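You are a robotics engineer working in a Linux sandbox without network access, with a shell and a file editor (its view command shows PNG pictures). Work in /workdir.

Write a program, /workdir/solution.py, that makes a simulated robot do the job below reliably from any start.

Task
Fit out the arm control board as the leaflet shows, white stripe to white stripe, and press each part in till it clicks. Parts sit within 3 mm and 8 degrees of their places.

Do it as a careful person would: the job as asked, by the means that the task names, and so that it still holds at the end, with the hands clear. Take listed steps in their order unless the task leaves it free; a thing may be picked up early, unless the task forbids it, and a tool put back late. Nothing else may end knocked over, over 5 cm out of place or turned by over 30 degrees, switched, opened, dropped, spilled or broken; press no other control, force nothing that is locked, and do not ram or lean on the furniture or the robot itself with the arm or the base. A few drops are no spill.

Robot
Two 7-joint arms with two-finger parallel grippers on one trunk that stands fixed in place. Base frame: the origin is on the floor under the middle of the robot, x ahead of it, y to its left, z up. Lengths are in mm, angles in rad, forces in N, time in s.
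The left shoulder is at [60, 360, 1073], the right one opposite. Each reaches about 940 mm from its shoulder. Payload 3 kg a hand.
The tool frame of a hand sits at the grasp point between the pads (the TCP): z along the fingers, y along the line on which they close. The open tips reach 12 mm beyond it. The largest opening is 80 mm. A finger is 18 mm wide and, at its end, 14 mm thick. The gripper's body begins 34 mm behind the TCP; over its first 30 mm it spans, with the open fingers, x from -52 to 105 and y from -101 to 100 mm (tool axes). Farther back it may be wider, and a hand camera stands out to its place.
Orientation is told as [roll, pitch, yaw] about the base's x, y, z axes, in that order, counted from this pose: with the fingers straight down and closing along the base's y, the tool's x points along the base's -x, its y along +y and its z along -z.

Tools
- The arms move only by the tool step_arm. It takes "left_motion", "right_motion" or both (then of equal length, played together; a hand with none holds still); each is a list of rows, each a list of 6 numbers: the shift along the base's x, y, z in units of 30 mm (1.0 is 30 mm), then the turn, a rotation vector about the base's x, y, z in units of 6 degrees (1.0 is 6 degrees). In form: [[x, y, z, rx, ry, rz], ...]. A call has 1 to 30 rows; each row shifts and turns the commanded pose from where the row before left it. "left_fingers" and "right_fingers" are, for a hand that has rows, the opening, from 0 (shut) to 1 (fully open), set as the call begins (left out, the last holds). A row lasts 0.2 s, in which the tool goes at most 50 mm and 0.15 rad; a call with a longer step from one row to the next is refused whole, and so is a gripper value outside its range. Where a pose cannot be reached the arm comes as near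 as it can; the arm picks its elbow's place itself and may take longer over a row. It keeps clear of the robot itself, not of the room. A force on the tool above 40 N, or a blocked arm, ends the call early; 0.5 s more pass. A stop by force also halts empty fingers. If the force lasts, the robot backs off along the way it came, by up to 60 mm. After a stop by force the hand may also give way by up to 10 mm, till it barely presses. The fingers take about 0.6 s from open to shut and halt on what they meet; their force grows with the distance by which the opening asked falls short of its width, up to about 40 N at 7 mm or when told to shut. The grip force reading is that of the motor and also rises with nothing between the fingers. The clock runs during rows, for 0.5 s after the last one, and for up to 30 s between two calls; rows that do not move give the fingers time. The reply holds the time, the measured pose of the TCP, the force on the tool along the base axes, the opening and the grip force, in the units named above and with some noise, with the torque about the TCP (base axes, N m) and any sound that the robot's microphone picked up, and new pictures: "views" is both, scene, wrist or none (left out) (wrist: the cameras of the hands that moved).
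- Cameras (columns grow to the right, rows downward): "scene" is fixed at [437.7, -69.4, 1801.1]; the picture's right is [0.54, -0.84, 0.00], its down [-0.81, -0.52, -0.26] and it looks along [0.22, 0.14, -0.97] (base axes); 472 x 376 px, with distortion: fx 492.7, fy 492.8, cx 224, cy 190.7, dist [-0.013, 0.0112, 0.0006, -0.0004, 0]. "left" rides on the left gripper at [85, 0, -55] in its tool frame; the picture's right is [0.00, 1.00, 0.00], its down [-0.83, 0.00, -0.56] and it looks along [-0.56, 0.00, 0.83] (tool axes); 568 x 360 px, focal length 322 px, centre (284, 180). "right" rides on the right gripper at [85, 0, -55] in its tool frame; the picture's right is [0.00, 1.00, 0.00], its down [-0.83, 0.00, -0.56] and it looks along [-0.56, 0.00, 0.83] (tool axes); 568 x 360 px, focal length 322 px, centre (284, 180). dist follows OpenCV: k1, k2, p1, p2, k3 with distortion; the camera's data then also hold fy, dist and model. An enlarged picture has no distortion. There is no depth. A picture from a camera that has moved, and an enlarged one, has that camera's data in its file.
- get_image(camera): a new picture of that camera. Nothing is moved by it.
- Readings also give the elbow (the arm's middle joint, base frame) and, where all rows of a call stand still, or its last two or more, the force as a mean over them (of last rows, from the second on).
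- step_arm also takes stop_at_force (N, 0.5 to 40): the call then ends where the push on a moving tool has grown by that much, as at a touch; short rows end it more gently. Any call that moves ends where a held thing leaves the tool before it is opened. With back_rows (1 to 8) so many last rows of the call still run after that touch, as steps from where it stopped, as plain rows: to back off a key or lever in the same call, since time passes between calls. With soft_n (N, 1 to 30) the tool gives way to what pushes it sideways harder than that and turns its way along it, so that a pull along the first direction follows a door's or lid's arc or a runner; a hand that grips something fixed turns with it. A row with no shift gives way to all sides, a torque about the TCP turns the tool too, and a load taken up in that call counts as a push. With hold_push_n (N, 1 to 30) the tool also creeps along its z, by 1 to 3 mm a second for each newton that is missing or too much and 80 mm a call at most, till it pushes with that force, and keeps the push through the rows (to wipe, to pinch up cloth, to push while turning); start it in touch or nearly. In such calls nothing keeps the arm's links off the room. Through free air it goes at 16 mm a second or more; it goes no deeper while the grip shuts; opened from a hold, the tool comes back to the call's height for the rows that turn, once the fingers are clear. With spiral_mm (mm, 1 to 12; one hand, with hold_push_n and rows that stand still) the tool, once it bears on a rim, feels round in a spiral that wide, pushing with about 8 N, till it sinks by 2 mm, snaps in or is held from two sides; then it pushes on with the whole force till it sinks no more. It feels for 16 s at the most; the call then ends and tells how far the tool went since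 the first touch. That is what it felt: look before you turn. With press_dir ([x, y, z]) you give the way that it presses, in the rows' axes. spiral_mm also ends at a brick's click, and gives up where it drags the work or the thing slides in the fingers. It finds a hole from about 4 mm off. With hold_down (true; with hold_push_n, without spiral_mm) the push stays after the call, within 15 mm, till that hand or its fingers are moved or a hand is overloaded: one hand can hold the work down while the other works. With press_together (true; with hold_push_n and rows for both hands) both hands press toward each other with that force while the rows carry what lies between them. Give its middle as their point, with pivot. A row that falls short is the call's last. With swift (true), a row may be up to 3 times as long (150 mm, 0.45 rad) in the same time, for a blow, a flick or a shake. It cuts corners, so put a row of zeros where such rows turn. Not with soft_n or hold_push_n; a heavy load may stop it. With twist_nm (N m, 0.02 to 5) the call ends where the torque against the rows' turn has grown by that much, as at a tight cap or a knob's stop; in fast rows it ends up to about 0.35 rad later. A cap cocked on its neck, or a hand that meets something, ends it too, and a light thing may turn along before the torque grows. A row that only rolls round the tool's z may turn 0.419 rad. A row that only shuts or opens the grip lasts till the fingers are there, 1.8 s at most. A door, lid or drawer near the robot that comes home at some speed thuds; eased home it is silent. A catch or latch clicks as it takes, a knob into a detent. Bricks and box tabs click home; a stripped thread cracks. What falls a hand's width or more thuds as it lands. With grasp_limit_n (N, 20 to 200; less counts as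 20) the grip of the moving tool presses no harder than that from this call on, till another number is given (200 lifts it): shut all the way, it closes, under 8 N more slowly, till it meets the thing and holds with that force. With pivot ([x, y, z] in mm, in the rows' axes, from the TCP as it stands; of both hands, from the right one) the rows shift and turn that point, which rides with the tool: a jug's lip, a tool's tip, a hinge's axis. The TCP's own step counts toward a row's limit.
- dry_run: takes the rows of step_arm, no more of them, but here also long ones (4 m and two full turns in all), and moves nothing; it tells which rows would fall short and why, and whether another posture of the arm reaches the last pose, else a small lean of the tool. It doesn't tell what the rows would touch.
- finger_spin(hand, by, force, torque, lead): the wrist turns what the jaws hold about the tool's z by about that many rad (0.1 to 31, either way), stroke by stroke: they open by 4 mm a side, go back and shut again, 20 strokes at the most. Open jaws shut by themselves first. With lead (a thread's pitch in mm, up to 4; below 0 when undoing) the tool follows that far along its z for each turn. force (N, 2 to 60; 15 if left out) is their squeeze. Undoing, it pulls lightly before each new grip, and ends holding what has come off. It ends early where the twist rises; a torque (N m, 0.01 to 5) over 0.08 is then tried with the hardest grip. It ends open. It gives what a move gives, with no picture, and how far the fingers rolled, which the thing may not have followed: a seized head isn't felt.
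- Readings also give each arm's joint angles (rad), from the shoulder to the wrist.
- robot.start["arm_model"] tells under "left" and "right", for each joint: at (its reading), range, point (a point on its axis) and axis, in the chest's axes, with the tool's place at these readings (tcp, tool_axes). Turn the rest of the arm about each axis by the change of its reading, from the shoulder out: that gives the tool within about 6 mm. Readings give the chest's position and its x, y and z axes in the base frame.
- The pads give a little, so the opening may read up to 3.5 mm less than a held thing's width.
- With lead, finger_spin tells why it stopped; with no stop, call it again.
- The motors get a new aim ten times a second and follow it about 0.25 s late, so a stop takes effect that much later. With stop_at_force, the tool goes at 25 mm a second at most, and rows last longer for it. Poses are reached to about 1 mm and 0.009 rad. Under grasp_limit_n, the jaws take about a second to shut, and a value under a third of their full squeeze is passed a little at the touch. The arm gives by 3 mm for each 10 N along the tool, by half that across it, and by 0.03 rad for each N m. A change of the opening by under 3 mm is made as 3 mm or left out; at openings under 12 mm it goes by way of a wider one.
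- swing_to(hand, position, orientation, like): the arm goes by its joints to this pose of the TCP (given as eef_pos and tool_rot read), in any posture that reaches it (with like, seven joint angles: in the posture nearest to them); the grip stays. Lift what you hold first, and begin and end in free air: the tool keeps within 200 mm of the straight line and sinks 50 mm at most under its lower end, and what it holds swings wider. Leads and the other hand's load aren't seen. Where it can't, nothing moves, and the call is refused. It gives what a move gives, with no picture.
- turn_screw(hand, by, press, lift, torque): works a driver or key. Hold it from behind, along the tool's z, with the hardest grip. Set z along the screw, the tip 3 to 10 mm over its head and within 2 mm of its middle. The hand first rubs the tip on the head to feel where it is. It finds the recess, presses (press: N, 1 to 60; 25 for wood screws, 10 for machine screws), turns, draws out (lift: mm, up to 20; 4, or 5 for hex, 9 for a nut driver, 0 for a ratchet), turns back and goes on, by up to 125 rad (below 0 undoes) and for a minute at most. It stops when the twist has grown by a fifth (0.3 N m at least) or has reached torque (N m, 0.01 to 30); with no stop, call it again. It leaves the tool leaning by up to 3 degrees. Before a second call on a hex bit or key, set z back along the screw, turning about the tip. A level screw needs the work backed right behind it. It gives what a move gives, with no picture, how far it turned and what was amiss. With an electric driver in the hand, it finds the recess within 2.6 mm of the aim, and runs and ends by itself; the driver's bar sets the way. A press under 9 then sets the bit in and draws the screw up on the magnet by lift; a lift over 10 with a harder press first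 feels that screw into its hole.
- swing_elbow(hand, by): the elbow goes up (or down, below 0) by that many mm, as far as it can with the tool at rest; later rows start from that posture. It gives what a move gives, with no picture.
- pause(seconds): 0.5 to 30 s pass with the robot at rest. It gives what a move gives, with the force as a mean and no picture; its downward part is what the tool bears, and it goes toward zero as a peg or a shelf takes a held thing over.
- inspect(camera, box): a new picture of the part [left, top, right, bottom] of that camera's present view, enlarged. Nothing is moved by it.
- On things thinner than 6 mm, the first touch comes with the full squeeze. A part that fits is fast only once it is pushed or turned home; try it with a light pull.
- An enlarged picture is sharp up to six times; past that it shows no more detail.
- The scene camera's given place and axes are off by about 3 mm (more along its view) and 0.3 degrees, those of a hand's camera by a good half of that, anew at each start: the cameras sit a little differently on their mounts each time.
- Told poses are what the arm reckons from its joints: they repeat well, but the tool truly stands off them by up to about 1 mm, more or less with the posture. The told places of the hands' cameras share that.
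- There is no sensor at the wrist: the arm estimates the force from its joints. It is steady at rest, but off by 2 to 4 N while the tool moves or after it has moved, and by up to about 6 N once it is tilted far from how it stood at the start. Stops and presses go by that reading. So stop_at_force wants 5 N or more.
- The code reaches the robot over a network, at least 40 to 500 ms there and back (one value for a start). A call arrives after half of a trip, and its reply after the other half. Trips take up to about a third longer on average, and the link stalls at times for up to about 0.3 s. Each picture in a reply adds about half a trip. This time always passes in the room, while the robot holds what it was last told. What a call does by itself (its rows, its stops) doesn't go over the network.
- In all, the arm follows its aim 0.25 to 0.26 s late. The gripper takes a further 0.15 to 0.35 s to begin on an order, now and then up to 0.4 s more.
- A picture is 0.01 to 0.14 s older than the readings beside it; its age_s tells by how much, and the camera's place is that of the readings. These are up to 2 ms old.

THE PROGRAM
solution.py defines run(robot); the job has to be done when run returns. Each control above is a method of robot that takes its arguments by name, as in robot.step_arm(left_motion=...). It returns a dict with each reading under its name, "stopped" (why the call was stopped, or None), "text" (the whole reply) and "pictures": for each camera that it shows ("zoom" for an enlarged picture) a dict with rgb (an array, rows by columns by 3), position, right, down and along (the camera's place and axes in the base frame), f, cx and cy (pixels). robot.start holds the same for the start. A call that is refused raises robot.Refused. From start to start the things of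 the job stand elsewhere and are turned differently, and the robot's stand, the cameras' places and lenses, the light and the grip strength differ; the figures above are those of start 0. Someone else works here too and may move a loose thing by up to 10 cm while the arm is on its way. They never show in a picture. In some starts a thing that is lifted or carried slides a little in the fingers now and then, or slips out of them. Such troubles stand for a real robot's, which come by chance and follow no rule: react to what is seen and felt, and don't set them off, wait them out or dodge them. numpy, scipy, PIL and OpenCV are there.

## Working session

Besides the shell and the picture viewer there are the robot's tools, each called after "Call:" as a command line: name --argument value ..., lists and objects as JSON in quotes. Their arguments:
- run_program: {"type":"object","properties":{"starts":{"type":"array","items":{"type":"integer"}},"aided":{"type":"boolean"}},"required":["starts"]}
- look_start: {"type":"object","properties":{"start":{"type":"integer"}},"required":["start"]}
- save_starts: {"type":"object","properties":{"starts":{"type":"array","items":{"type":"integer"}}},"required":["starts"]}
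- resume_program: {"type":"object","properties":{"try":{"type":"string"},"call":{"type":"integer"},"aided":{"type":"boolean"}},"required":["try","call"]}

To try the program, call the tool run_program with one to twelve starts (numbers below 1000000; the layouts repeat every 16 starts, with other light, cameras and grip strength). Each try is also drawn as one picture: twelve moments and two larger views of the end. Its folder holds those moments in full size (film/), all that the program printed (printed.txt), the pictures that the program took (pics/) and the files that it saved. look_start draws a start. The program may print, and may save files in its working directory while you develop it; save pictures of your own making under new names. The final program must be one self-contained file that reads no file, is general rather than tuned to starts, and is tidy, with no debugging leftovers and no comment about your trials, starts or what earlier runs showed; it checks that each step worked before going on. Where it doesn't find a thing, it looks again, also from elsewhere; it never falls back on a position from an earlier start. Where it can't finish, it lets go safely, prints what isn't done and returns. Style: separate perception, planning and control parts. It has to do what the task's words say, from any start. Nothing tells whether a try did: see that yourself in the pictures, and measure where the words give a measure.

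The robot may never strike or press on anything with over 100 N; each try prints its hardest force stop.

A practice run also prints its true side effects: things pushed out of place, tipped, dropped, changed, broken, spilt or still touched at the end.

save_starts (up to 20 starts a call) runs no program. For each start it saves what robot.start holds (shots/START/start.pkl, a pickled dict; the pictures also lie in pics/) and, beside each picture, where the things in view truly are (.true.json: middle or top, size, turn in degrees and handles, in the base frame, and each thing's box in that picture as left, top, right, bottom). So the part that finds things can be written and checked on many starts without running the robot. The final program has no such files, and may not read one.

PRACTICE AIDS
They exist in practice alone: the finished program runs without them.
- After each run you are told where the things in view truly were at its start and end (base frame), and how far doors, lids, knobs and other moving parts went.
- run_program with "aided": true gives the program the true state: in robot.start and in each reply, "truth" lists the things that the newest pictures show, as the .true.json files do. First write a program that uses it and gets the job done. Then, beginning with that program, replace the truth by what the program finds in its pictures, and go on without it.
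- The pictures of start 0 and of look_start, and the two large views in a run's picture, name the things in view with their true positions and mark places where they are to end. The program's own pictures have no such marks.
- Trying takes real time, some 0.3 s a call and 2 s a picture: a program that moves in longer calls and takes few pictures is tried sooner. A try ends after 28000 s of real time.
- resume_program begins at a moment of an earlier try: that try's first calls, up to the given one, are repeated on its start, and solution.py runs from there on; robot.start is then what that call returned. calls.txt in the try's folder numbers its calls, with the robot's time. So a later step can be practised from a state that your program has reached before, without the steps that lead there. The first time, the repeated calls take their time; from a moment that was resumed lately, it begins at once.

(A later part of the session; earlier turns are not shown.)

```bash
cd /workdir; cat src/50_route.py src/55_grasp.py src/60_arm.py
```

```text
# ======================================================================================
# Planning
# ======================================================================================

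ROW_SHIFT, ROW_TURN = 42.0, 7.5


def limb(start, end, half_width, overhang):
    """Boxes along rows of segments."""
    along = unit(end - start)
    side = unit(np.cross(along, (0.13, 0.21, 1.0)))
    half = np.full(start.shape, float(half_width))
    half[:, 0] = np.linalg.norm(end - start, axis=1) / 2 + overhang
    return Boxes(((start + end) / 2)[:, None], np.stack([along, side, np.cross(along, side)], -1)[:, None], half[:, None])


def arm_boxes(arm, tools, joints, hand):
    """For rows of tool poses: the given boxes of the hand, then the wrist and the forearm."""
    points = arm.chain.forward(joints)[1]
    groups = [hand.placed(tools), limb(points[:, 5], backed(tools, 205)[:, :3, 3], 48, 45),
              limb(points[:, 3], points[:, 5], 52, 0)]
    return Boxes(*(np.concatenate([getattr(g, name) for g in groups], 1) for name in ("centre", "axes", "half")))


def line(start, goal, shift=ROW_SHIFT):
    """Rows of poses on the straight way to a goal."""
    distance, angle = difference(start, goal)
    count = max(1, int(np.ceil(max(distance / shift, angle / ROW_TURN))))
    return blend(start, goal, np.arange(1, count + 1) / count)


def sweep(chain, corners, joints):
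    """Rows of poses along a chain of points; on its longest leg the tool turns as its joints do."""
    start, goal = corners[0], corners[-1]
    rows, turning = [], len(corners) // 2 - 1
    for index, (a, b) in enumerate(zip(corners, corners[1:])):
        if index != turning:
            rotation = (start if index < turning else goal)[:3, :3]
            rows.append(line(pose(a[:3, 3], rotation), pose(b[:3, 3], rotation)))
            continue
        shares = np.linspace(0, 1, 25)
        tools = chain.forward(joints[0] + shares[:, None] * (joints[1] - joints[0]))[0]
        tools = tools @ blend(inverse(tools[0]) @ start, inverse(tools[-1]) @ goal, shares)
        turns = np.linalg.norm(rotvec(np.swapaxes(tools[1:, :3, :3], 1, 2) @ tools[:-1, :3, :3]), axis=1)
        cost = np.maximum(np.degrees(turns) / ROW_TURN, np.linalg.norm(b[:3, 3] - a[:3, 3]) / 24 / ROW_SHIFT) + 1e-6
        marks = np.r_[0, np.cumsum(cost)]
        at = np.interp(np.linspace(0, marks[-1], int(marks[-1]) + 2)[1:], marks, shares)
        rotations = Slerp(shares, Rotation.from_matrix(tools[:, :3, :3]))(at).as_matrix()
        rows.append(pose(a[:3, 3] + at[:, None] * (b[:3, 3] - a[:3, 3]), rotations))
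    return np.concatenate(rows)


def plan_route(arm, goal, obstacles, margin=15.0):
    """Rows of poses that take an arm to a goal, clear of the obstacles; None if there is no such way."""
    solved, room = arm.chain.solve(goal[None])
    if room[0] < 0:
        return None
    start, joints = arm.aim, (arm.joints, solved[0])
    ways = [[start, goal]]
    for height in (850, 900, 970, 1050):
        lifted = [shifted(end, UP * max(height - end[2, 3], 0)) for end in (start, goal)]
        ways.append([start, *lifted, goal])
    for pull in ((-80, 0, 40), (0, 100 * arm.sign, 40), (-120, 160 * arm.sign, 100)):
        ways.append([start, shifted(start, pull), shifted(goal, pull), goal])
    ways.append([start, backed(start, 70), backed(goal, 70), goal])
    best = None
    for corners in ways:
        rows = sweep(arm.chain, corners, joints)
        steps = np.concatenate([start[None], rows])
        probes = np.concatenate([steps[:1]] + [blend(a, b, (1 / 3, 2 / 3, 1)) for a, b in zip(steps, rows)])
        postures, room = arm.chain.solve(steps)
        if room[1:].min() < 0:
            continue
        postures = postures[(np.arange(len(probes)) + 1) // 3]
        clear = gaps(arm_boxes(arm, probes, postures, arm.boxes), obstacles, margin)
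        travelled = np.r_[0, np.cumsum(np.linalg.norm(np.diff(probes[:, :3, 3], axis=0), axis=1))][:, None]
        needed = np.minimum(clear[0] - 1.5 + 0.1 * travelled, clear[-1] - 1.5 + 0.1 * (travelled[-1] - travelled))
        spare = (clear - np.minimum(needed, margin - 1)).min()
        if spare >= 0:
            return rows
        if clear[1:-1].min() > min(3, clear[0].min(), clear[-1].min()) and (best is None or spare > best[0]):
            best = spare, rows


def directions(azimuths, elevations):
    """Unit vectors for all pairs of these angles, in degrees."""
    azimuth, elevation = np.radians(np.array(list(itertools.product(azimuths, elevations)))).T
    return np.column_stack([np.cos(azimuth) * np.cos(elevation), np.sin(azimuth) * np.cos(elevation), np.sin(elevation)])


def effort(arm, joints, room):
    """Cost of a posture: its way from the present one, and its nearness to the joints' limits."""
    return 0.12 * np.abs(joints - arm.joints).sum(1) + 3 * (0.35 - room).clip(0)


def plan_viewpoints(arm, target, sides, distance, obstacles, merits=0.0):
    """Tool poses, best first, at which the camera looks at a target from one of these sides."""
    level = unit(np.cross(sides, (0.999, 0.01, 0.04)))
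    cameras = pose(target + distance * sides, np.stack([level, np.cross(-sides, level), -sides], -1))
    rolls = pose(rotation=turn("z", np.arange(0, 360, 30)))
    tools = (cameras[:, None] @ rolls @ inverse(arm.mount)).reshape(-1, 4, 4)
    merits = np.repeat(np.broadcast_to(merits, len(sides)), len(rolls))
    free = gaps(arm.boxes.placed(tools), obstacles, 20).min(1) > 18
    tools, merits = tools[free], merits[free]
    if not len(tools):
        return tools
    joints, room = arm.chain.solve(tools)
    good = (room > 0.1) & (gaps(arm_boxes(arm, tools, joints, arm.boxes[:1]), obstacles, 20).min(1) > 18)
    return tools[good][np.argsort((effort(arm, joints, room) - merits)[good])]


PLAY, GIVE, LEAST_OPENING = 2.0, 2.0, 12.5
STANDOFF = 45.0


@dataclass
class Grasps:
    """Rows of grasps.

    tools: the hand's pose in the frame of the part.  family: shared by grasps that differ by a shift alone.
    area: what each pad bears on.  lever: how far that lies beside the axis along which the part is pressed home.
    """
    tools: np.ndarray
    width: np.ndarray
    family: np.ndarray
    area: np.ndarray
    lever: np.ndarray
    cost: np.ndarray
    number: np.ndarray

    @staticmethod
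    def stack(groups):
        columns = [np.concatenate(column) for column in zip(*groups)]
        return Grasps(*columns, np.arange(len(columns[0])))

    def __getitem__(self, index):
        return Grasps(*(column[index] for column in vars(self).values()))

    def __len__(self):
        return len(self.width)

    def charged(self, cost):
        """The grasps at a higher cost, cheapest first, without those that cost too much."""
        total = self.cost + cost
        order = np.argsort(total, kind="stable")
        return replace(self, cost=total)[order[total[order] < 50]]

    def hands(self, play=PLAY):
        """The boxes that the hand fills while it closes from some play on each side."""
        opening = np.maximum(self.width + 2 * play, LEAST_OPENING)
        return hand_boxes(opening, (opening - self.width) / 2).placed(self.tools)


def pad_points():
    """Points on a pad's face, as (x, z), with the area that each stands for; two grooves cross the face."""
    x, z = (a.ravel() for a in np.meshgrid(np.arange(-8.25, 8.3, 1.1), np.arange(-5.1, 11.5, 1.1)))
    area = 1.21 * np.where((np.abs(x) < 3) | (np.abs(z - 3) < 3), 0.4, 1.0) * (np.abs(x) + z < 17.8)
    return np.column_stack([x, z]), area


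@cache
def grasps_of(kind):
    """All grasps in which the pads squeeze two opposite faces of a part and touch nothing else of it."""
    points, areas = pad_points()
    found = []
    faces = [(Boxes.from_limits(box), "xyz".index(name)) for box, names in kind.grips for name in names]
    for (box, axis), angle in itertools.product(faces, range(0, 360, 15)):
        closing = np.eye(3)[axis]
        along = from_rotvec(np.radians(angle) * closing) @ np.roll(closing, 1)
        axes = np.column_stack([np.cross(closing, along), closing, along])
        step = (1.0 if angle % 90 == 0 else 1.5) * (2 if kind is FAN else 1)
        wide, _, deep = box.half @ np.abs(axes)
        sideways = np.arange(0, wide + 6.5, step)
        depths = deep - 0.45 - TIP - step * np.arange(-8 // step, 2 * deep / step)
        offsets = np.array(list(itertools.product(np.r_[-sideways[:0:-1], sideways], depths)))
        spots = (offsets[:, None] + points) @ axes[:, ::2].T
        bearing = np.clip(np.where(closing, 9, box.half - np.abs(spots)).min(2) + 0.5, 0, 1) * areas
        area = bearing.sum(1)
        middle = box.centre + (bearing[..., None] * spots).sum(1) / np.maximum(area, 1e-6)[:, None]
        lever = np.linalg.norm(middle[:, :2] * (1, 1) if axis < 2 else np.full((len(area), 1), 99.0), axis=1)
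        tools, width = pose(box.centre + offsets @ axes[:, ::2].T, axes), 2 * box.half[axis]
        hand = Boxes.from_limits(hand_limits(width + 12.4, 6) + (-0.8, 0.8, 0, 0, -30, 0.6))
        good = area > 7
        good[good] = gaps(hand.placed(tools[good]), kind.boxes, 1).min(1) > 0
        for roll in (0, 180):
            same = np.ones(good.sum())
            found.append((tools[good] @ pose(rotation=turn("z", roll)), width * same, len(found) * same,
                          area[good], lever[good], 0 * same))
    return Grasps.stack(found)


def pinches_of(part):
    """Grasps from above across whatever stands out of a part as it lies, good enough to move it elsewhere."""
    shape = part.kind.shape
    points = np.vstack([shape.corners, shape.edge_points[:900]]) - shape.middle
    leans = ((0, 0), (0, 18), (0, -18), (0, 35), (0, -35), (15, 0), (-15, 0), (30, 0), (-30, 0))
    found = []
    for yaw, tilt in itertools.product(np.arange(0, 180, 7.5), leans):
        axes = part.pose[:3, :3].T @ Rotation.from_euler("ZXY", (yaw, *tilt), degrees=True).as_matrix() @ DOWNWARD
        x, y, z = (points @ axes).T
        depths = z.max() - 0.4 - TIP - np.array([0, 1, 2, 3.5, 5, 7, 9, 12])
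        offsets = np.array(list(itertools.product(np.arange(-8, 9, 2.0), depths)))
        beside, ahead = np.abs(x - offsets[:, :1]), z - offsets[:, 1:]
        on_pad = (beside < PAD_HALF + 0.7) & (ahead > PAD_BACK) & (ahead < TIP + 0.5)
        well_on = (beside < PAD_HALF - 1.6) & (ahead > PAD_BACK + 2) & (ahead < TIP - 1.3)
        reach, spans = [], []
        for outward in pair(y):
            reach.append(np.where(on_pad, outward, -99).max(1))
            touch = well_on & (outward > reach[-1][:, None] - 0.7)
            spans.append([[np.where(touch, way * along, -999).max(1) for way in pair(1)] for along in (x, z)])
        first, second = np.array(spans)
        apart = np.linalg.norm((-first - second[:, ::-1]).max(1).clip(0), axis=0)
        width = reach[0] + reach[1]
        skew = np.degrees(np.arctan2(apart, width))
        good = (skew < 33) & (width > 4) & (width < 66)
        middles = np.column_stack([offsets[:, 0], (reach[1] - reach[0]) / 2, offsets[:, 1]])
        tools, width = pose(shape.middle + middles[good] @ axes.T, axes), width[good]
        cost = (skew / 20) ** 2 + (offsets[:, 0] / 10) ** 2 + 0.07 * (depths[0] - offsets[:, 1])
        cost = cost[good] + 1 + (tilt[0] / 35) ** 2
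        for roll in (0, 180):
            same = np.ones(len(width))
            found.append((tools @ pose(rotation=turn("z", roll)), width, len(found) * same, 30 * same, 99 * same, cost))
    return Grasps.stack(found)


def tightness(gap, scale):
    """Cost of passing things at a gap; none from 2.5 times the scale on."""
    return np.where(gap > 0.15 * scale, (scale / np.maximum(gap, 1e-3) - 0.4).clip(0), np.inf)


def crowding(hands, obstacles):
    """Cost of hands among obstacles.  The fingertips may come down very near what lies below them."""
    cost = np.full(len(hands.centre), np.inf)
    obstacles = obstacles.near(hands.centre[:, 0].mean(0), 330) if len(cost) else obstacles
    free = np.flatnonzero(gaps(hands[:, :4], obstacles, 1).min(1, initial=1) > 0.2)
    raised = hands[free]
    raised.centre[:, :4] += 3 * UP
    gap = gaps(raised, obstacles, 10)
    cost[free] = tightness(gap[:, :8].min(1, initial=9), 1.25) + tightness(gap[:, 8:].min(1, initial=99) - 1.5, 3.3)
    return cost


def strain(arm, tools, obstacles):
    """Cost of reaching these poses and of backing off from them."""
    ends = np.concatenate([tools, shifted(backed(tools, 25), 25 * UP)])
    joints, room = arm.chain.solve(ends)
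    clear = gaps(arm_boxes(arm, ends, joints, hand_boxes(20)[:0]), obstacles, 20).min(1)
    room = np.where(clear > 12, room, -1).reshape(2, -1).min(0)
    return np.where(room > 0.04, 4 * (0.3 - room).clip(0), np.inf)


def by_family(grasps, judge):
    """A cost judged on the first grasp of each family alone."""
    if not len(grasps):
        return np.zeros(0)
    _, first, member = np.unique(grasps.family, return_index=True, return_inverse=True)
    return judge(grasps[first])[member]


def lean(tools):
    """How far the fingers point away from straight down, in degrees."""
    return np.degrees(np.arccos(np.clip(-tools[..., 2, 2], -1, 1)))


def picking_grasps(arm, part, grasps, obstacles):
    """Those of the grasps by which an arm can pick a part up."""
    tilt = lean(part.pose @ grasps.tools)
    grasps = grasps.charged(np.where(tilt < 62, 0.5 * (tilt / 40) ** 2 + 22 / grasps.area, np.inf))
    grasps = grasps.charged(by_family(grasps, lambda some: strain(arm, part.pose @ some.tools, obstacles)))
    return grasps.charged(crowding(replace(grasps, tools=part.pose @ grasps.tools).hands(), obstacles))


def pressing_grasps(arm, grasps, seat_poses, obstacles):
    """Those of the grasps with which an arm can press a part into its seat, and the seat's pose for each."""
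    tilt = lean(grasps.tools)
    grasps = grasps.charged(np.where(tilt < 47, (tilt / 30) ** 2 + 50 / grasps.area + (grasps.lever / 4) ** 2, np.inf))
    grasps = grasps[grasps.cost < 7]
    costs = []
    for frame in seat_poses:
        cost = by_family(grasps, lambda some: strain(arm, frame @ some.tools, obstacles))
        near = np.isfinite(cost)
        cost[near] += crowding(replace(grasps, tools=frame @ grasps.tools)[near].hands(2.5), obstacles)
        costs.append(cost)
    return grasps.charged(np.min(costs, 0))


def plan_station(giver, taker, give, take, bench):
    """A pose of the part at which both arms can hold it with these grasps, and its cost; None if there is none."""
    across = unit(take.tools[:3, 2] - give.tools[:3, 2])
    above = unit(-take.tools[:3, 2] - give.tools[:3, 2] + 1e-3 * (give.tools[:3, 0] + give.tools[:3, 1]))
    above = unit(above - across * (above @ across))
    level = np.array([giver.sign * np.cross(across, above), giver.sign * across, above])
    angles = list(itertools.product((0, -25, 25, -50, 50), (0, -20, 20), range(0, 360, 20)))
    rotations = Rotation.from_euler("ZXY", angles, degrees=True).as_matrix() @ level
    rotations = rotations[np.maximum(lean(rotations @ give.tools[:3, :3]), lean(rotations @ take.tools[:3, :3])) < 102]
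    obstacles = bench.obstacles()
    hands = [hand_boxes(grasp.width + 12) for grasp in (give, take)]
    for height in (110, 150, 200):
        places = apply(bench.board, [(-110, 0, height), (-30, 0, height)])
        places[:, 1] *= 0.3
        frames = pose(places[:, None], rotations).reshape(-1, 4, 4)
        for grasp, hand in zip((give, take), hands):
            frames = frames[gaps(hand.placed(frames @ grasp.tools), obstacles, 20).min(1, initial=20) > 16]
        cost, arms = np.zeros(len(frames)), []
        for arm, grasp, hand in zip((giver, taker), (give, take), hands):
            if not len(frames):
                break
            tools = np.concatenate([frames @ grasp.tools, backed(frames @ grasp.tools, STANDOFF)])
            joints, room = arm.chain.solve(tools)
            arms.append(arm_boxes(arm, tools[:len(frames)], joints[:len(frames)], hand))
            clear = gaps(arms[-1][:, -2:], obstacles, 20).min(1) > 18
            room = room.reshape(2, -1).min(0)
            away = np.abs(joints[:len(frames)] - arm.chain.REST).sum(1)
            cost += np.where(clear & (room > 0.1), 3 * (0.4 - room).clip(0) + 0.05 * away, np.inf)
        for index in np.argsort(cost)[:12]:
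            ours, theirs = (boxes[index] for boxes in arms)
            if cost[index] < 9 and min(gaps(ours[-2:], theirs, 30).min(), gaps(theirs[-2:], ours, 30).min()) > 20:
                return frames[index], cost[index] + (height - 110) / 200
    return None


@dataclass
class Pass:
    """A hand-over: the two grasps, and the pose of the part meanwhile."""
    give: Grasps
    take: Grasps
    station: np.ndarray
    cost: float


def meeting_cost(holding, takes):
    """Cost of the nearness of one hand, given as boxes in the part's frame, to the hands of other grasps."""
    gap = gaps(takes.hands(3.0), holding, 8)
    return tightness(gap[:, :8].min(1, initial=9), 1.3) + tightness(gap[:, 8:].min(1, initial=9), 2.0)


def thinned(grasps, count):
    """At most so many of the grasps of each family, spread over the cheapest of each sideways offset or depth."""
    local = np.round((grasps.tools[:, None, :3, 3] @ grasps.tools[:, :3, :3])[:, 0, ::2], 1)
    keep = np.zeros(len(grasps), bool)
    for column in local.T:
        keep[np.unique(np.column_stack([grasps.family, column]), axis=0, return_index=True)[1]] = True
    return grasps[keep][:count]


def plan_pass(giver, taker, gives, takes, bench, ceiling=12.0):
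    """The cheapest hand-over from one of these grasps to one of those; None if none stays below the ceiling."""
    takes, pairs, best = thinned(takes, 400), [], ceiling
    for give in thinned(gives, 500):
        rivals = takes[give.cost + takes.cost < min(best + 0.8, ceiling)]
        if not len(rivals):
            break
        rivals = rivals[rivals.tools[:, :3, 2] @ give.tools[:3, 2] < 0.3]
        holding = hand_boxes(give.width + 6, 3 + GIVE / 2).placed(give.tools)
        rivals = rivals.charged(give.cost + meeting_cost(holding, rivals))
        for index in np.unique(rivals.family, return_index=True)[1]:
            pairs.append((rivals.cost[index], give, rivals[index]))
            best = min(best, rivals.cost[index])
    plan, tried = None, set()
    for cost, give, take in sorted(pairs, key=lambda entry: entry[0]):
        if cost + 0.3 > (plan.cost if plan else ceiling) or len(tried) > 7:
            break
        if (give.family, take.family) not in tried:
            tried.add((give.family, take.family))
            station = plan_station(giver, taker, give, take, bench)
            if station and (plan is None or cost + station[1] < plan.cost):
                plan = Pass(give, take, station[0], cost + station[1])
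    return plan


# ======================================================================================
# Control
# ======================================================================================

class Trouble(Exception):
    """A step did not work out."""


def camera_pose(picture):
    axes = np.array([picture["right"], picture["down"], picture["along"]]).T
    return pose(picture["position"], Rotation.from_matrix(axes).as_matrix())


class Arm:
    """One arm with its gripper and camera."""

    def __init__(self, robot, side, bench):
        self.robot, self.side, self.bench, self.sign = robot, side, bench, 1 if side == "left" else -1
        self.reading = robot.start
        chest = pose(robot.start["chest position"], np.array(robot.start["chest axes"]).T)
        self.chain = Chain(robot.start["arm_model"][side], chest)
        self.aim = self.tool
        self.lens = robot.start["pictures"][side]
        self.mount = self.told_mount = inverse(self.tool) @ camera_pose(self.lens)
        self.gains = np.ones(3, np.float32)
        self.held = None
        self.other = None

    @property
    def tool(self):
        rotation = Rotation.from_euler("xyz", self.reading[self.side + "_tool_rot"]).as_matrix()
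        return pose(self.reading[self.side + "_eef_pos"], rotation @ DOWNWARD)

    @property
    def joints(self):
        return np.array(self.reading[self.side + "_joint angles"])

    @property
    def opening(self):
        return self.reading[self.side + "_gripper_width"]

    @property
    def force(self):
        return np.array(self.reading[self.side + "_contact_force"])

    @property
    def boxes(self):
        """The hand with what it holds, in the tool frame."""
        return Boxes.join([hand_boxes(self.opening)] + ([self.held.boxes] if self.held else []))

    @property
    def body(self):
        return hand_shape(round(self.opening)), self.tool

    def obstacles(self):
        other = self.other
        return Boxes.join([self.bench.obstacles(), arm_boxes(other, other.tool[None], other.joints[None], other.boxes)[0]])

    def play(self, poses, opening=None, rest=0, **options):
        """Moves through rows of poses; tells whether all of them ran."""
        poses = np.concatenate([poses, np.repeat(poses[-1:], rest, 0)])
        if opening is not None:
            options[self.side + "_fingers"] = float(np.clip(opening / WIDEST, 0, 1))
        for first in range(0, len(poses), 30):
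            steps = np.concatenate([self.aim[None], poses[first:first + 30]])
            turns = np.degrees(rotvec(steps[1:, :3, :3] @ np.swapaxes(steps[:-1, :3, :3], 1, 2)))
            options[self.side + "_motion"] = np.hstack([np.diff(steps[:, :3, 3], axis=0) / 30, turns / 6]).tolist()
            self.reading = self.other.reading = self.robot.step_arm(**options)
            distance, angle = difference(self.tool, steps[-1])
            if self.reading["stopped"] or distance > 20 or angle > 4:
                self.aim = self.tool
                return False
            self.aim = steps[-1]
        return True

    def move(self, goal, shift=ROW_SHIFT, **options):
        return self.play(line(self.aim, goal, shift), **options)

    def settle(self, goal, tolerance=0.5, tries=4):
        """Steers the measured pose onto a goal in free air."""
        for _ in range(tries):
            tool = self.tool
            distance, angle = difference(tool, goal)
            if distance < tolerance and angle < 0.6:
                break
            gain = 1.0 if distance > 1.5 else 0.7
            spin = from_rotvec(rotvec(goal[:3, :3] @ tool[:3, :3].T) * (1.0 if angle > 0.6 else 0.3))
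            if not self.move(pose(self.aim[:3, 3] + gain * (goal - tool)[:3, 3], spin @ self.aim[:3, :3]), 15, rest=1):
                raise Trouble("the hand was stopped")

    def travel(self, goal, opening=None):
        """Goes to a pose by a free way; tells whether there was one."""
        for _ in range(3):
            if difference(self.tool, self.aim)[0] > 1.3:
                self.aim = self.tool
            rows = plan_route(self, goal, self.obstacles())
            if rows is None:
                return False
            if self.play(rows, opening, rest=1):
                return True
            if self.reading["stopped"]:
                raise Trouble("the arm was stopped on its way")
        return False

    def rest_pose(self):
        return pose((370, 400 * self.sign, 1000), DOWNWARD)

    def park(self):
        return difference(self.tool, self.rest_pose())[0] < 10 or self.travel(self.rest_pose())

    def face(self, target, sides, distance, merits=0.0):
        """Brings the camera to look at a target from one of these sides; tells whether it could."""
        tools = plan_viewpoints(self, target, sides, distance, self.obstacles(), merits)
        return any(self.travel(tool) for tool in tools[:4])

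    def picture(self, target=None, span=None):
        """A view, enlarged so that its height takes in the span around a target."""
        if target is None:
            picture = self.robot.get_image(camera=self.side)["pictures"][self.side]
        else:
            local = apply(inverse(self.tool @ self.mount), target)
            size = np.array(self.lens["rgb"].shape[1::-1])
            half = size / 2 * np.clip(span * self.lens["f"] / local[2] / size[1], 1 / 6, 1)
            centre = np.array([self.lens["cx"], self.lens["cy"]]) + self.lens["f"] * local[:2] / local[2]
            centre = np.clip(centre, half, size - half)
            box = [int(round(edge)) for edge in (*(centre - half), *(centre + half))]
            picture = self.robot.inspect(camera=self.side, box=box)["pictures"]["zoom"]
        camera = camera_pose(picture) @ inverse(self.told_mount) @ self.mount
        return View(picture, camera, self.gains, [self.body, self.other.body])
```

```bash
cd /workdir; cat dev/lib.py dev/data.py dev/fake.py dev/probe2.py dev/t11.py dev/t12.py dev/t10.py dev/t9.py; ls data runs
```

```text
import glob,pickle,time,sys,os
for _f in sorted(glob.glob('/workdir/src/*.py')):
    exec(compile(open(_f).read(),_f,'exec'),globals())
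np.set_printoptions(precision=2,suppress=True,linewidth=170)
def campose(p): return pose(p['position'],Rotation.from_matrix(np.array([p['right'],p['down'],p['along']]).T).as_matrix())
def overlay(view,shape,frame,sc=1.0,col=(0,255,255),im=None,reach=.7):
    if im is None: im=cv2.resize(view.rgb[...,::-1].copy(),None,fx=sc,fy=sc,interpolation=cv2.INTER_CUBIC if sc>1 else cv2.INTER_AREA)
    s=Scan(view,shape,frame,reach,4000)
    if len(s.index):
        _,g,t=s.match(frame,np.zeros(3),1.5*s.step)
        for (u,v),w in zip((view.project(s.points)+.5)*sc,t):
            if 0<=u<im.shape[1] and 0<=v<im.shape[0]:
                cv2.circle(im,(int((u-.5)*16),int((v-.5)*16)),10,col if w>.4 else (0,0,255),-1,cv2.LINE_8,4)
    return im
def sheet(ims,cols,out):
    h=max(i.shape[0] for i in ims);w=max(i.shape[1] for i in ims)
    W=np.zeros(((len(ims)+cols-1)//cols*h,cols*w,3),np.uint8)
    for k,i in enumerate(ims): W[k//cols*h:k//cols*h+i.shape[0],k%cols*w:k%cols*w+i.shape[1]]=i
    cv2.imwrite(out,W)
from lib import *
def load(n):
    D=pickle.load(open(f'/workdir/data/s{n}.pkl','rb'))
    for p in D['pics']: p['rgb']=cv2.imdecode(p['rgb'],1)
    return D
def mkview(p,pal=None):
    return View(p,p['camera'],pal,[(hand_shape(round(o)),t) for o,t in p['hands']])
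def pics(D,tag,side=None): return [p for p in D['pics'] if p['tag']==tag and side in(None,p['side'])]
def pals(D): return {s:white_balance(pics(D,'wide',s)[0]['rgb']) for s in('left','right')}
def calibrate(D,P):
    """corrects every camera pose in D by the fingers"""
    for s in('left','right'):
        vs=[View(q,inverse(q['hands'][0][1])@q['camera'],P[s]) for q in pics(D,'finger',s)[:2]]
        r=fit(finger_shape(80),np.eye(4),vs,reaches=(7,3,1.2,.6),doubt=(2,2,3,.15,.15,.15),slack=.02)
        for q in D['pics']:
            if q['side']==s:
                t=q['hands'][0][1]; q['camera']=t@inverse(r.pose)@inverse(t)@q['camera']
        D['cal',s]=r
def ready(n):
    D=load(n);P=pals(D);calibrate(D,P)
    for q in D['pics']: q['view']=mkview(q,P[q['side']])
    D['P']=P
    return D
BOARDS=pickle.load(open('/workdir/data/boards.pkl','rb'))
def scene(n):
    D=ready(n); T=pose(np.r_[np.round((BOARDS[n][:2,3]-(45,35))/50)*50+(45,35),762.0]); D['T']=T
    for q in D['pics']: q['view'].screens+=[(BOARD,T),(PADS,T)]; q['view'].ground=[(GROUND,T)]
    G={}
    for q in D['pics']:
        if 'truth' in q: G.setdefault(tuple(q['truth']['centre']),dict(t=q['truth'],near=[],far=[]))[q['tag']].append(q['view'])
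    D['G']=list(G.values()); return D
from lib import *
class Fake:
    def __init__(s,n=0): s.start=pickle.load(open(f'/workdir/shots/{n}/start.pkl','rb'))
def arms(n=0,bench=None):
    bench=bench or Bench(); r=Fake(n); L,R=Arm(r,'left',bench),Arm(r,'right',bench); L.other=R; R.other=L; return L,R

import pickle,time
def run(robot):
    bench=Bench(); A={s:Arm(robot,s,bench) for s in('left','right')}; A['left'].other=A['right']; A['right'].other=A['left']
    D=[]; truth={}
    class R:
        def __getattr__(s,n):
            def f(**k):
                r=getattr(robot,n)(**k)
                for t in r.get('truth') or []: truth[(t['name'],tuple(t['centre']))]=t
                if r['stopped']: print(r['stopped'])
                return r
            return f
    for a in A.values(): a.robot=R()
    def keep(tag,a,v,**kw):
        D.append(dict(rgb=cv2.imencode('.png',v.rgb)[1],f=v.focal,cx=v.centre[0]+.5,cy=v.centre[1]+.5,camera=v.camera,mount=a.mount,side=a.side,tag=tag,width=a.opening,hands=[(b.opening,b.tool) for b in (a,a.other)],**kw)); return v
    top=directions(range(0,360,45),(80,))
    a=A['right']
    if not a.other.park(): print('no park')
    if not a.face(np.array([600,-30,750.]),top,400): print('no over')
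    v=keep('over',a,a.picture())
    xs=np.arange(900,350,-2.); ys=np.arange(300,-300,-2.); X,Y=np.meshgrid(xs,ys,indexing='ij')
    im=cv2.remap(v.rgb,v.project(np.stack([X,Y,X*0+761],-1)).astype(np.float32),None,1)
    t=chroma(cv2.blur(im,(3,3))); g=((t[...,0]<-.05)&(t[...,1]<-.2)).astype(np.float32)
    sc=cv2.blur(g,(105,70))*1.9-cv2.blur(g,(125,90))*1.4; i,j=np.unravel_index(sc.argmax(),sc.shape); bx,by=xs[i],ys[j]; print('board',bx,by)
    bench.board=pose((bx,by,761.6)); done=set()
    for a in (A['right'],A['left']):
        sg=a.sign
        if not a.other.park(): print('no park')
        if not a.face(np.array([bx-40,by+170*sg,750.]),np.vstack([directions([0],[90]),top]),390,np.r_[1,np.zeros(8)]): print('no wide')
        keep('wide',a,a.picture())
        for x in(-180,-50,80):
            for y in(80,260): keep('tile',a,a.picture(np.array([bx+x,by+sg*y,750]),180))
        T=[t for k,t in truth.items() if max(t['size'])<90 and abs(t['centre'][1]-by)<390 and t['centre'][2]<800 and (t['centre'][1]-by)*sg>=0]
        for t in T: keep('far',a,a.picture(np.array(t['centre']),130 if 'fan' in t['name'] else 70),truth=t)
        for w in(80,20):
            a.play(a.aim[None],w,rest=5)
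            if w==80:
                for y in(-45,45): keep('finger',a,a.picture(apply(a.tool,(0,y,0)),36))
            else: keep('finger',a,a.picture(apply(a.tool,(0,0,0)),40))
        a.play(a.aim[None],80,rest=5)
        for t in T:
            c=np.array(t['centre']); done.add(tuple(c))
            for sides in(np.vstack([directions([0],[90]),top]),directions(range(0,360,45),(55,))):
                if not a.face(c,sides,210): print('no view',t['name'],c); continue
                keep('near',a,a.picture(c,140 if 'fan' in t['name'] else 95),truth=t)
        for az in(180,-70*-sg):
            if a.face(np.array([bx,by,760.]),directions([az],[60]),230): keep('board',a,a.picture())
        if a.side=='left':
            if a.face(np.array([bx+265,by,873.]),directions([180,165],[30,40]),380):
                keep('leaf',a,a.picture()); keep('leafz',a,a.picture(np.array([bx+280,by,905.]),170))
    print(len(done),'parts',[(t['centre'],t['size'],t['yaw'],t.get('tilt')) for t in truth.values() if 'leaf' in t['name']])
    pickle.dump(dict(pics=D,truth=list(truth.values()),board=(bx,by),start={k:v for k,v in robot.start.items() if k!='pictures'}),open('D.pkl','wb'))
from fake import *
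from data import BOARDS
K={k.name:k for k in KINDS}
t0=time.time(); print([len(grasps_of(k)) for k in KINDS],time.time()-t0)
def bench_of(n):
    T=pose(np.r_[np.round((BOARDS[n][:2,3]-(45,35))/50)*50+(45,35),762.0])
    loose=[Part(K[a],b) for a,b in pickle.load(open(f'../data/poses{n}.pkl','rb'))]
    fans=[p for p in loose if p.kind is FAN]
    if len(fans)>1: loose.remove(fans[0])
    return Bench(T,T@pose((168,0,TABLE_TOP),turn('y',30)),loose)
if __name__=='__main__':
 for n in map(int,sys.argv[1:]):
  B=bench_of(n); L,R=arms(n,B)
  for seat in sum(STEPS,[]):
    t0=time.time(); c=[p for p in B.loose if p.kind is seat.kind]
    if not c: continue
    part=c[0]; ob=B.obstacles([part]); s=''
    picks={a:picking_grasps(a,part,ob) for a in(L,R)}; pr={a:pressing_grasps(a,grasps_of(part.kind),seat.poses(B.board),ob) for a in(L,R)}
    t1=time.time(); f=lambda g:f'{g.cost[0]:.1f}' if len(g) else '-'
    for a in(L,R):
        both,i,j=np.intersect1d(picks[a].number,pr[a].number,return_indices=True)
        d=(picks[a].cost[i]+pr[a].cost[j]).min(initial=99); p=plan_pass(a,a.other,picks[a],pr[a.other],B)
        s+=f' | pick {f(picks[a])} press {f(pr[a])} dir {d:.1f} pass '+(f'{p.cost:.1f} A{p.give.area:.0f}/{p.take.area:.0f} z{p.station[2,3]:.0f}' if p else '-')
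    print(n,part.kind.name[:9].ljust(9),f'{np.degrees(np.arccos(part.pose[2,2])):3.0f}',s,f't {t1-t0:.1f} {time.time()-t1:.1f}',flush=True)
    B.loose.remove(part); B.fitted.append(Part(part.kind,seat.poses(B.board)[0]))
from t11 import *
from data import *
ims=[]
for a_ in sys.argv[2:]:
    n,k=map(int,a_.split(':'))
    B=bench_of(n); L,R=arms(n,B); part=B.loose[k]; ob=B.obstacles([part]); t0=time.time(); P=pinches_of(part); t1=time.time()
    G=picking_grasps(L if part.middle[1]>0 else R,part,P,ob)
    D=scene(n); g=min(D['G'],key=lambda g:np.linalg.norm(g['t']['centre']-part.middle)); v=g['near'][0]; im=v.rgb[...,::-1].copy()
    if len(G):
        T=part.pose@G.tools[0]
        for s in(-1,1): cv2.polylines(im,[v.project(apply(T,[(x,s*(G.width[0]/2+y),10) for x,y in((-8.8,0),(8.8,0),(8.8,14.3),(-8.8,14.3))])).astype(np.int32)],True,(255,255,0),2)
    u,w=v.project(part.middle).astype(int); im=cv2.resize(cv2.getRectSubPix(im,(300,300),(int(u),int(w))),(170,170),interpolation=cv2.INTER_AREA)
    cv2.putText(im,f'{n}:{k} '+(f'{G.cost[0]:.1f} L{lean(T):.0f}' if len(G) else '-'),(3,14),0,.5,(255,255,255)); ims.append(im)
print(t1-t0)
pickle.dump(ims,open(f'../tmp/{sys.argv[1]}.pkl','wb'))
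from data import *
LT=pickle.load(open('../data/leaf.pkl','rb'))
for n in range(16):
    D=scene(n); T=D['T']; t0=time.time(); b=find_board(pics(D,'over')[0]['view'],762); L=find_leaflet(pics(D,'leaf')[0]['view'],T)
    s=f'{n} board {b[:3,3]-T[:3,3]} {np.degrees(rotvec(b[:3,:3]))[2]:.0f} leaf {find_leaflet.score:.2f} {L[:2,3]-T[:2,3]}'
    if n in LT:
        t=LT[n]; W=pose(t['centre'],turn('z',t['yaw']+90))@pose((-96.5,0,-133),turn('y',30)); s+=f' err {(inverse(W)@L)[:3,3]} {difference(W,L)[1]:.0f}'
    t1=time.time(); S=[]
    for side,sg in(('left',1),('right',-1)):
        for q,(x,y) in zip(pics(D,'tile',side),itertools.product((-180,-50,80),(80,260))): S+=strange_spots(q['view'].among([(LEAFLET,L)]),T,(x,sg*y),(100,120))
    C=np.array([g['t']['centre'] for g in D['G']]); big=np.array([55 if 'fan' in g['t']['name'] else 18 for g in D['G']])
    P=np.array([p for _,p in S]); st=np.array([a for a,_ in S]); d=np.linalg.norm(P[:,None,:2]-C[:,:2],axis=2)
    print(s,f't {t1-t0:.1f} {time.time()-t1:.1f}')
    print('   weak',[(g['t']['name'][:9],round(float(st[d[:,k]<big[k]].max(initial=0)),2)) for k,g in enumerate(D['G']) if st[d[:,k]<big[k]].max(initial=0)<.35],'far',np.sort(d.min(0))[-3:].round(),'false',[(round(float(a),2),*(p-T[:3,3])[:2].astype(int).tolist()) for a,p,e in zip(st,P,(d-big).min(1)) if e>0])
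from data import *
S=pickle.load(open('../data/pix.pkl','rb'))
N='MAT FOAM TABLE STEEL LACQUER BLACK WHITE SILVER GOLD GREEN TEAL PURPLE RED YELLOW CYAN NAVY HOLLOW OTHER'.split()
G={}
for (c,o,k),x in S.items():
    if c<HOLLOW and len(x)>500: G.setdefault((c,o,k[:5] if c in(RED,SILVER,BLACK) and 'step' not in k else ''),[]).append(x)
for (c,o,k),x in sorted(G.items()):
    x=np.vstack(x); rgb=x[:,:3]*100/x[:,3:]; t=chroma(rgb); val=rgb.max(1); m=np.median(t,0)
    s=f'{N[c]}{o}{k} v{np.percentile(val,[1,5,50,90,99]).astype(int)}'
    if np.linalg.norm(m)<.1 or c<LACQUER: s+=f' {m} sd {1.48*np.median(np.abs(t-m),0)} p90 {np.percentile(np.linalg.norm(t-m,axis=1),90):.2f}'
    else:
        d=unit(m); a=t@d
        for q in(3,12,30,60,90,98):
            w=np.abs(a-np.percentile(a,q))<.04; mm=np.median(t[w],0); s+=f' {q}:({mm[0]:.2f},{mm[1]:.2f})±{1.48*np.median(np.linalg.norm(t[w]-mm,axis=1)):.2f}v{np.median(val[w]):.0f}'
    print(s)
data:
boards.pkl
fing.pkl
fit_arming.pkl
fit_board.pkl
fit_driver.pkl
fit_fan.pkl
fit_fuse.pkl
fit_network.pkl
fit_plug.pkl
fit_processor.pkl
fit_relay.pkl
leaf.pkl
m.pkl
m0.pkl
m14.pkl
m4.pkl
pix.pkl
poses0.pkl
poses1.pkl
poses10.pkl
poses11.pkl
poses12.pkl
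poses13.pkl
poses14.pkl
poses15.pkl
poses2.pkl
poses3.pkl
poses4.pkl
poses5.pkl
poses6.pkl
poses7.pkl
poses8.pkl
poses9.pkl
s0.pkl
s1.pkl
s10.pkl
s11.pkl
s12.pkl
s13.pkl
s14.pkl
s15.pkl
s2.pkl
s3.pkl
s4.pkl
s5.pkl
s6.pkl
s7.pkl
s8.pkl
s9.pkl

runs:
002_start1
003_start0
004_start0
005_start0
006_start0
007_start0
007_start1
007_start10
007_start11
007_start2
007_start3
007_start4
007_start5
007_start6
007_start7
007_start8
007_start9
008_start0
009_start0
010_start14
010_start4
011_start0
012_start3
013_start1
013_start2
014_start0
014_start10
014_start11
014_start12
014_start13
014_start3
014_start4
014_start5
014_start6
014_start7
014_start8
014_start9
015_start14
015_start15
```

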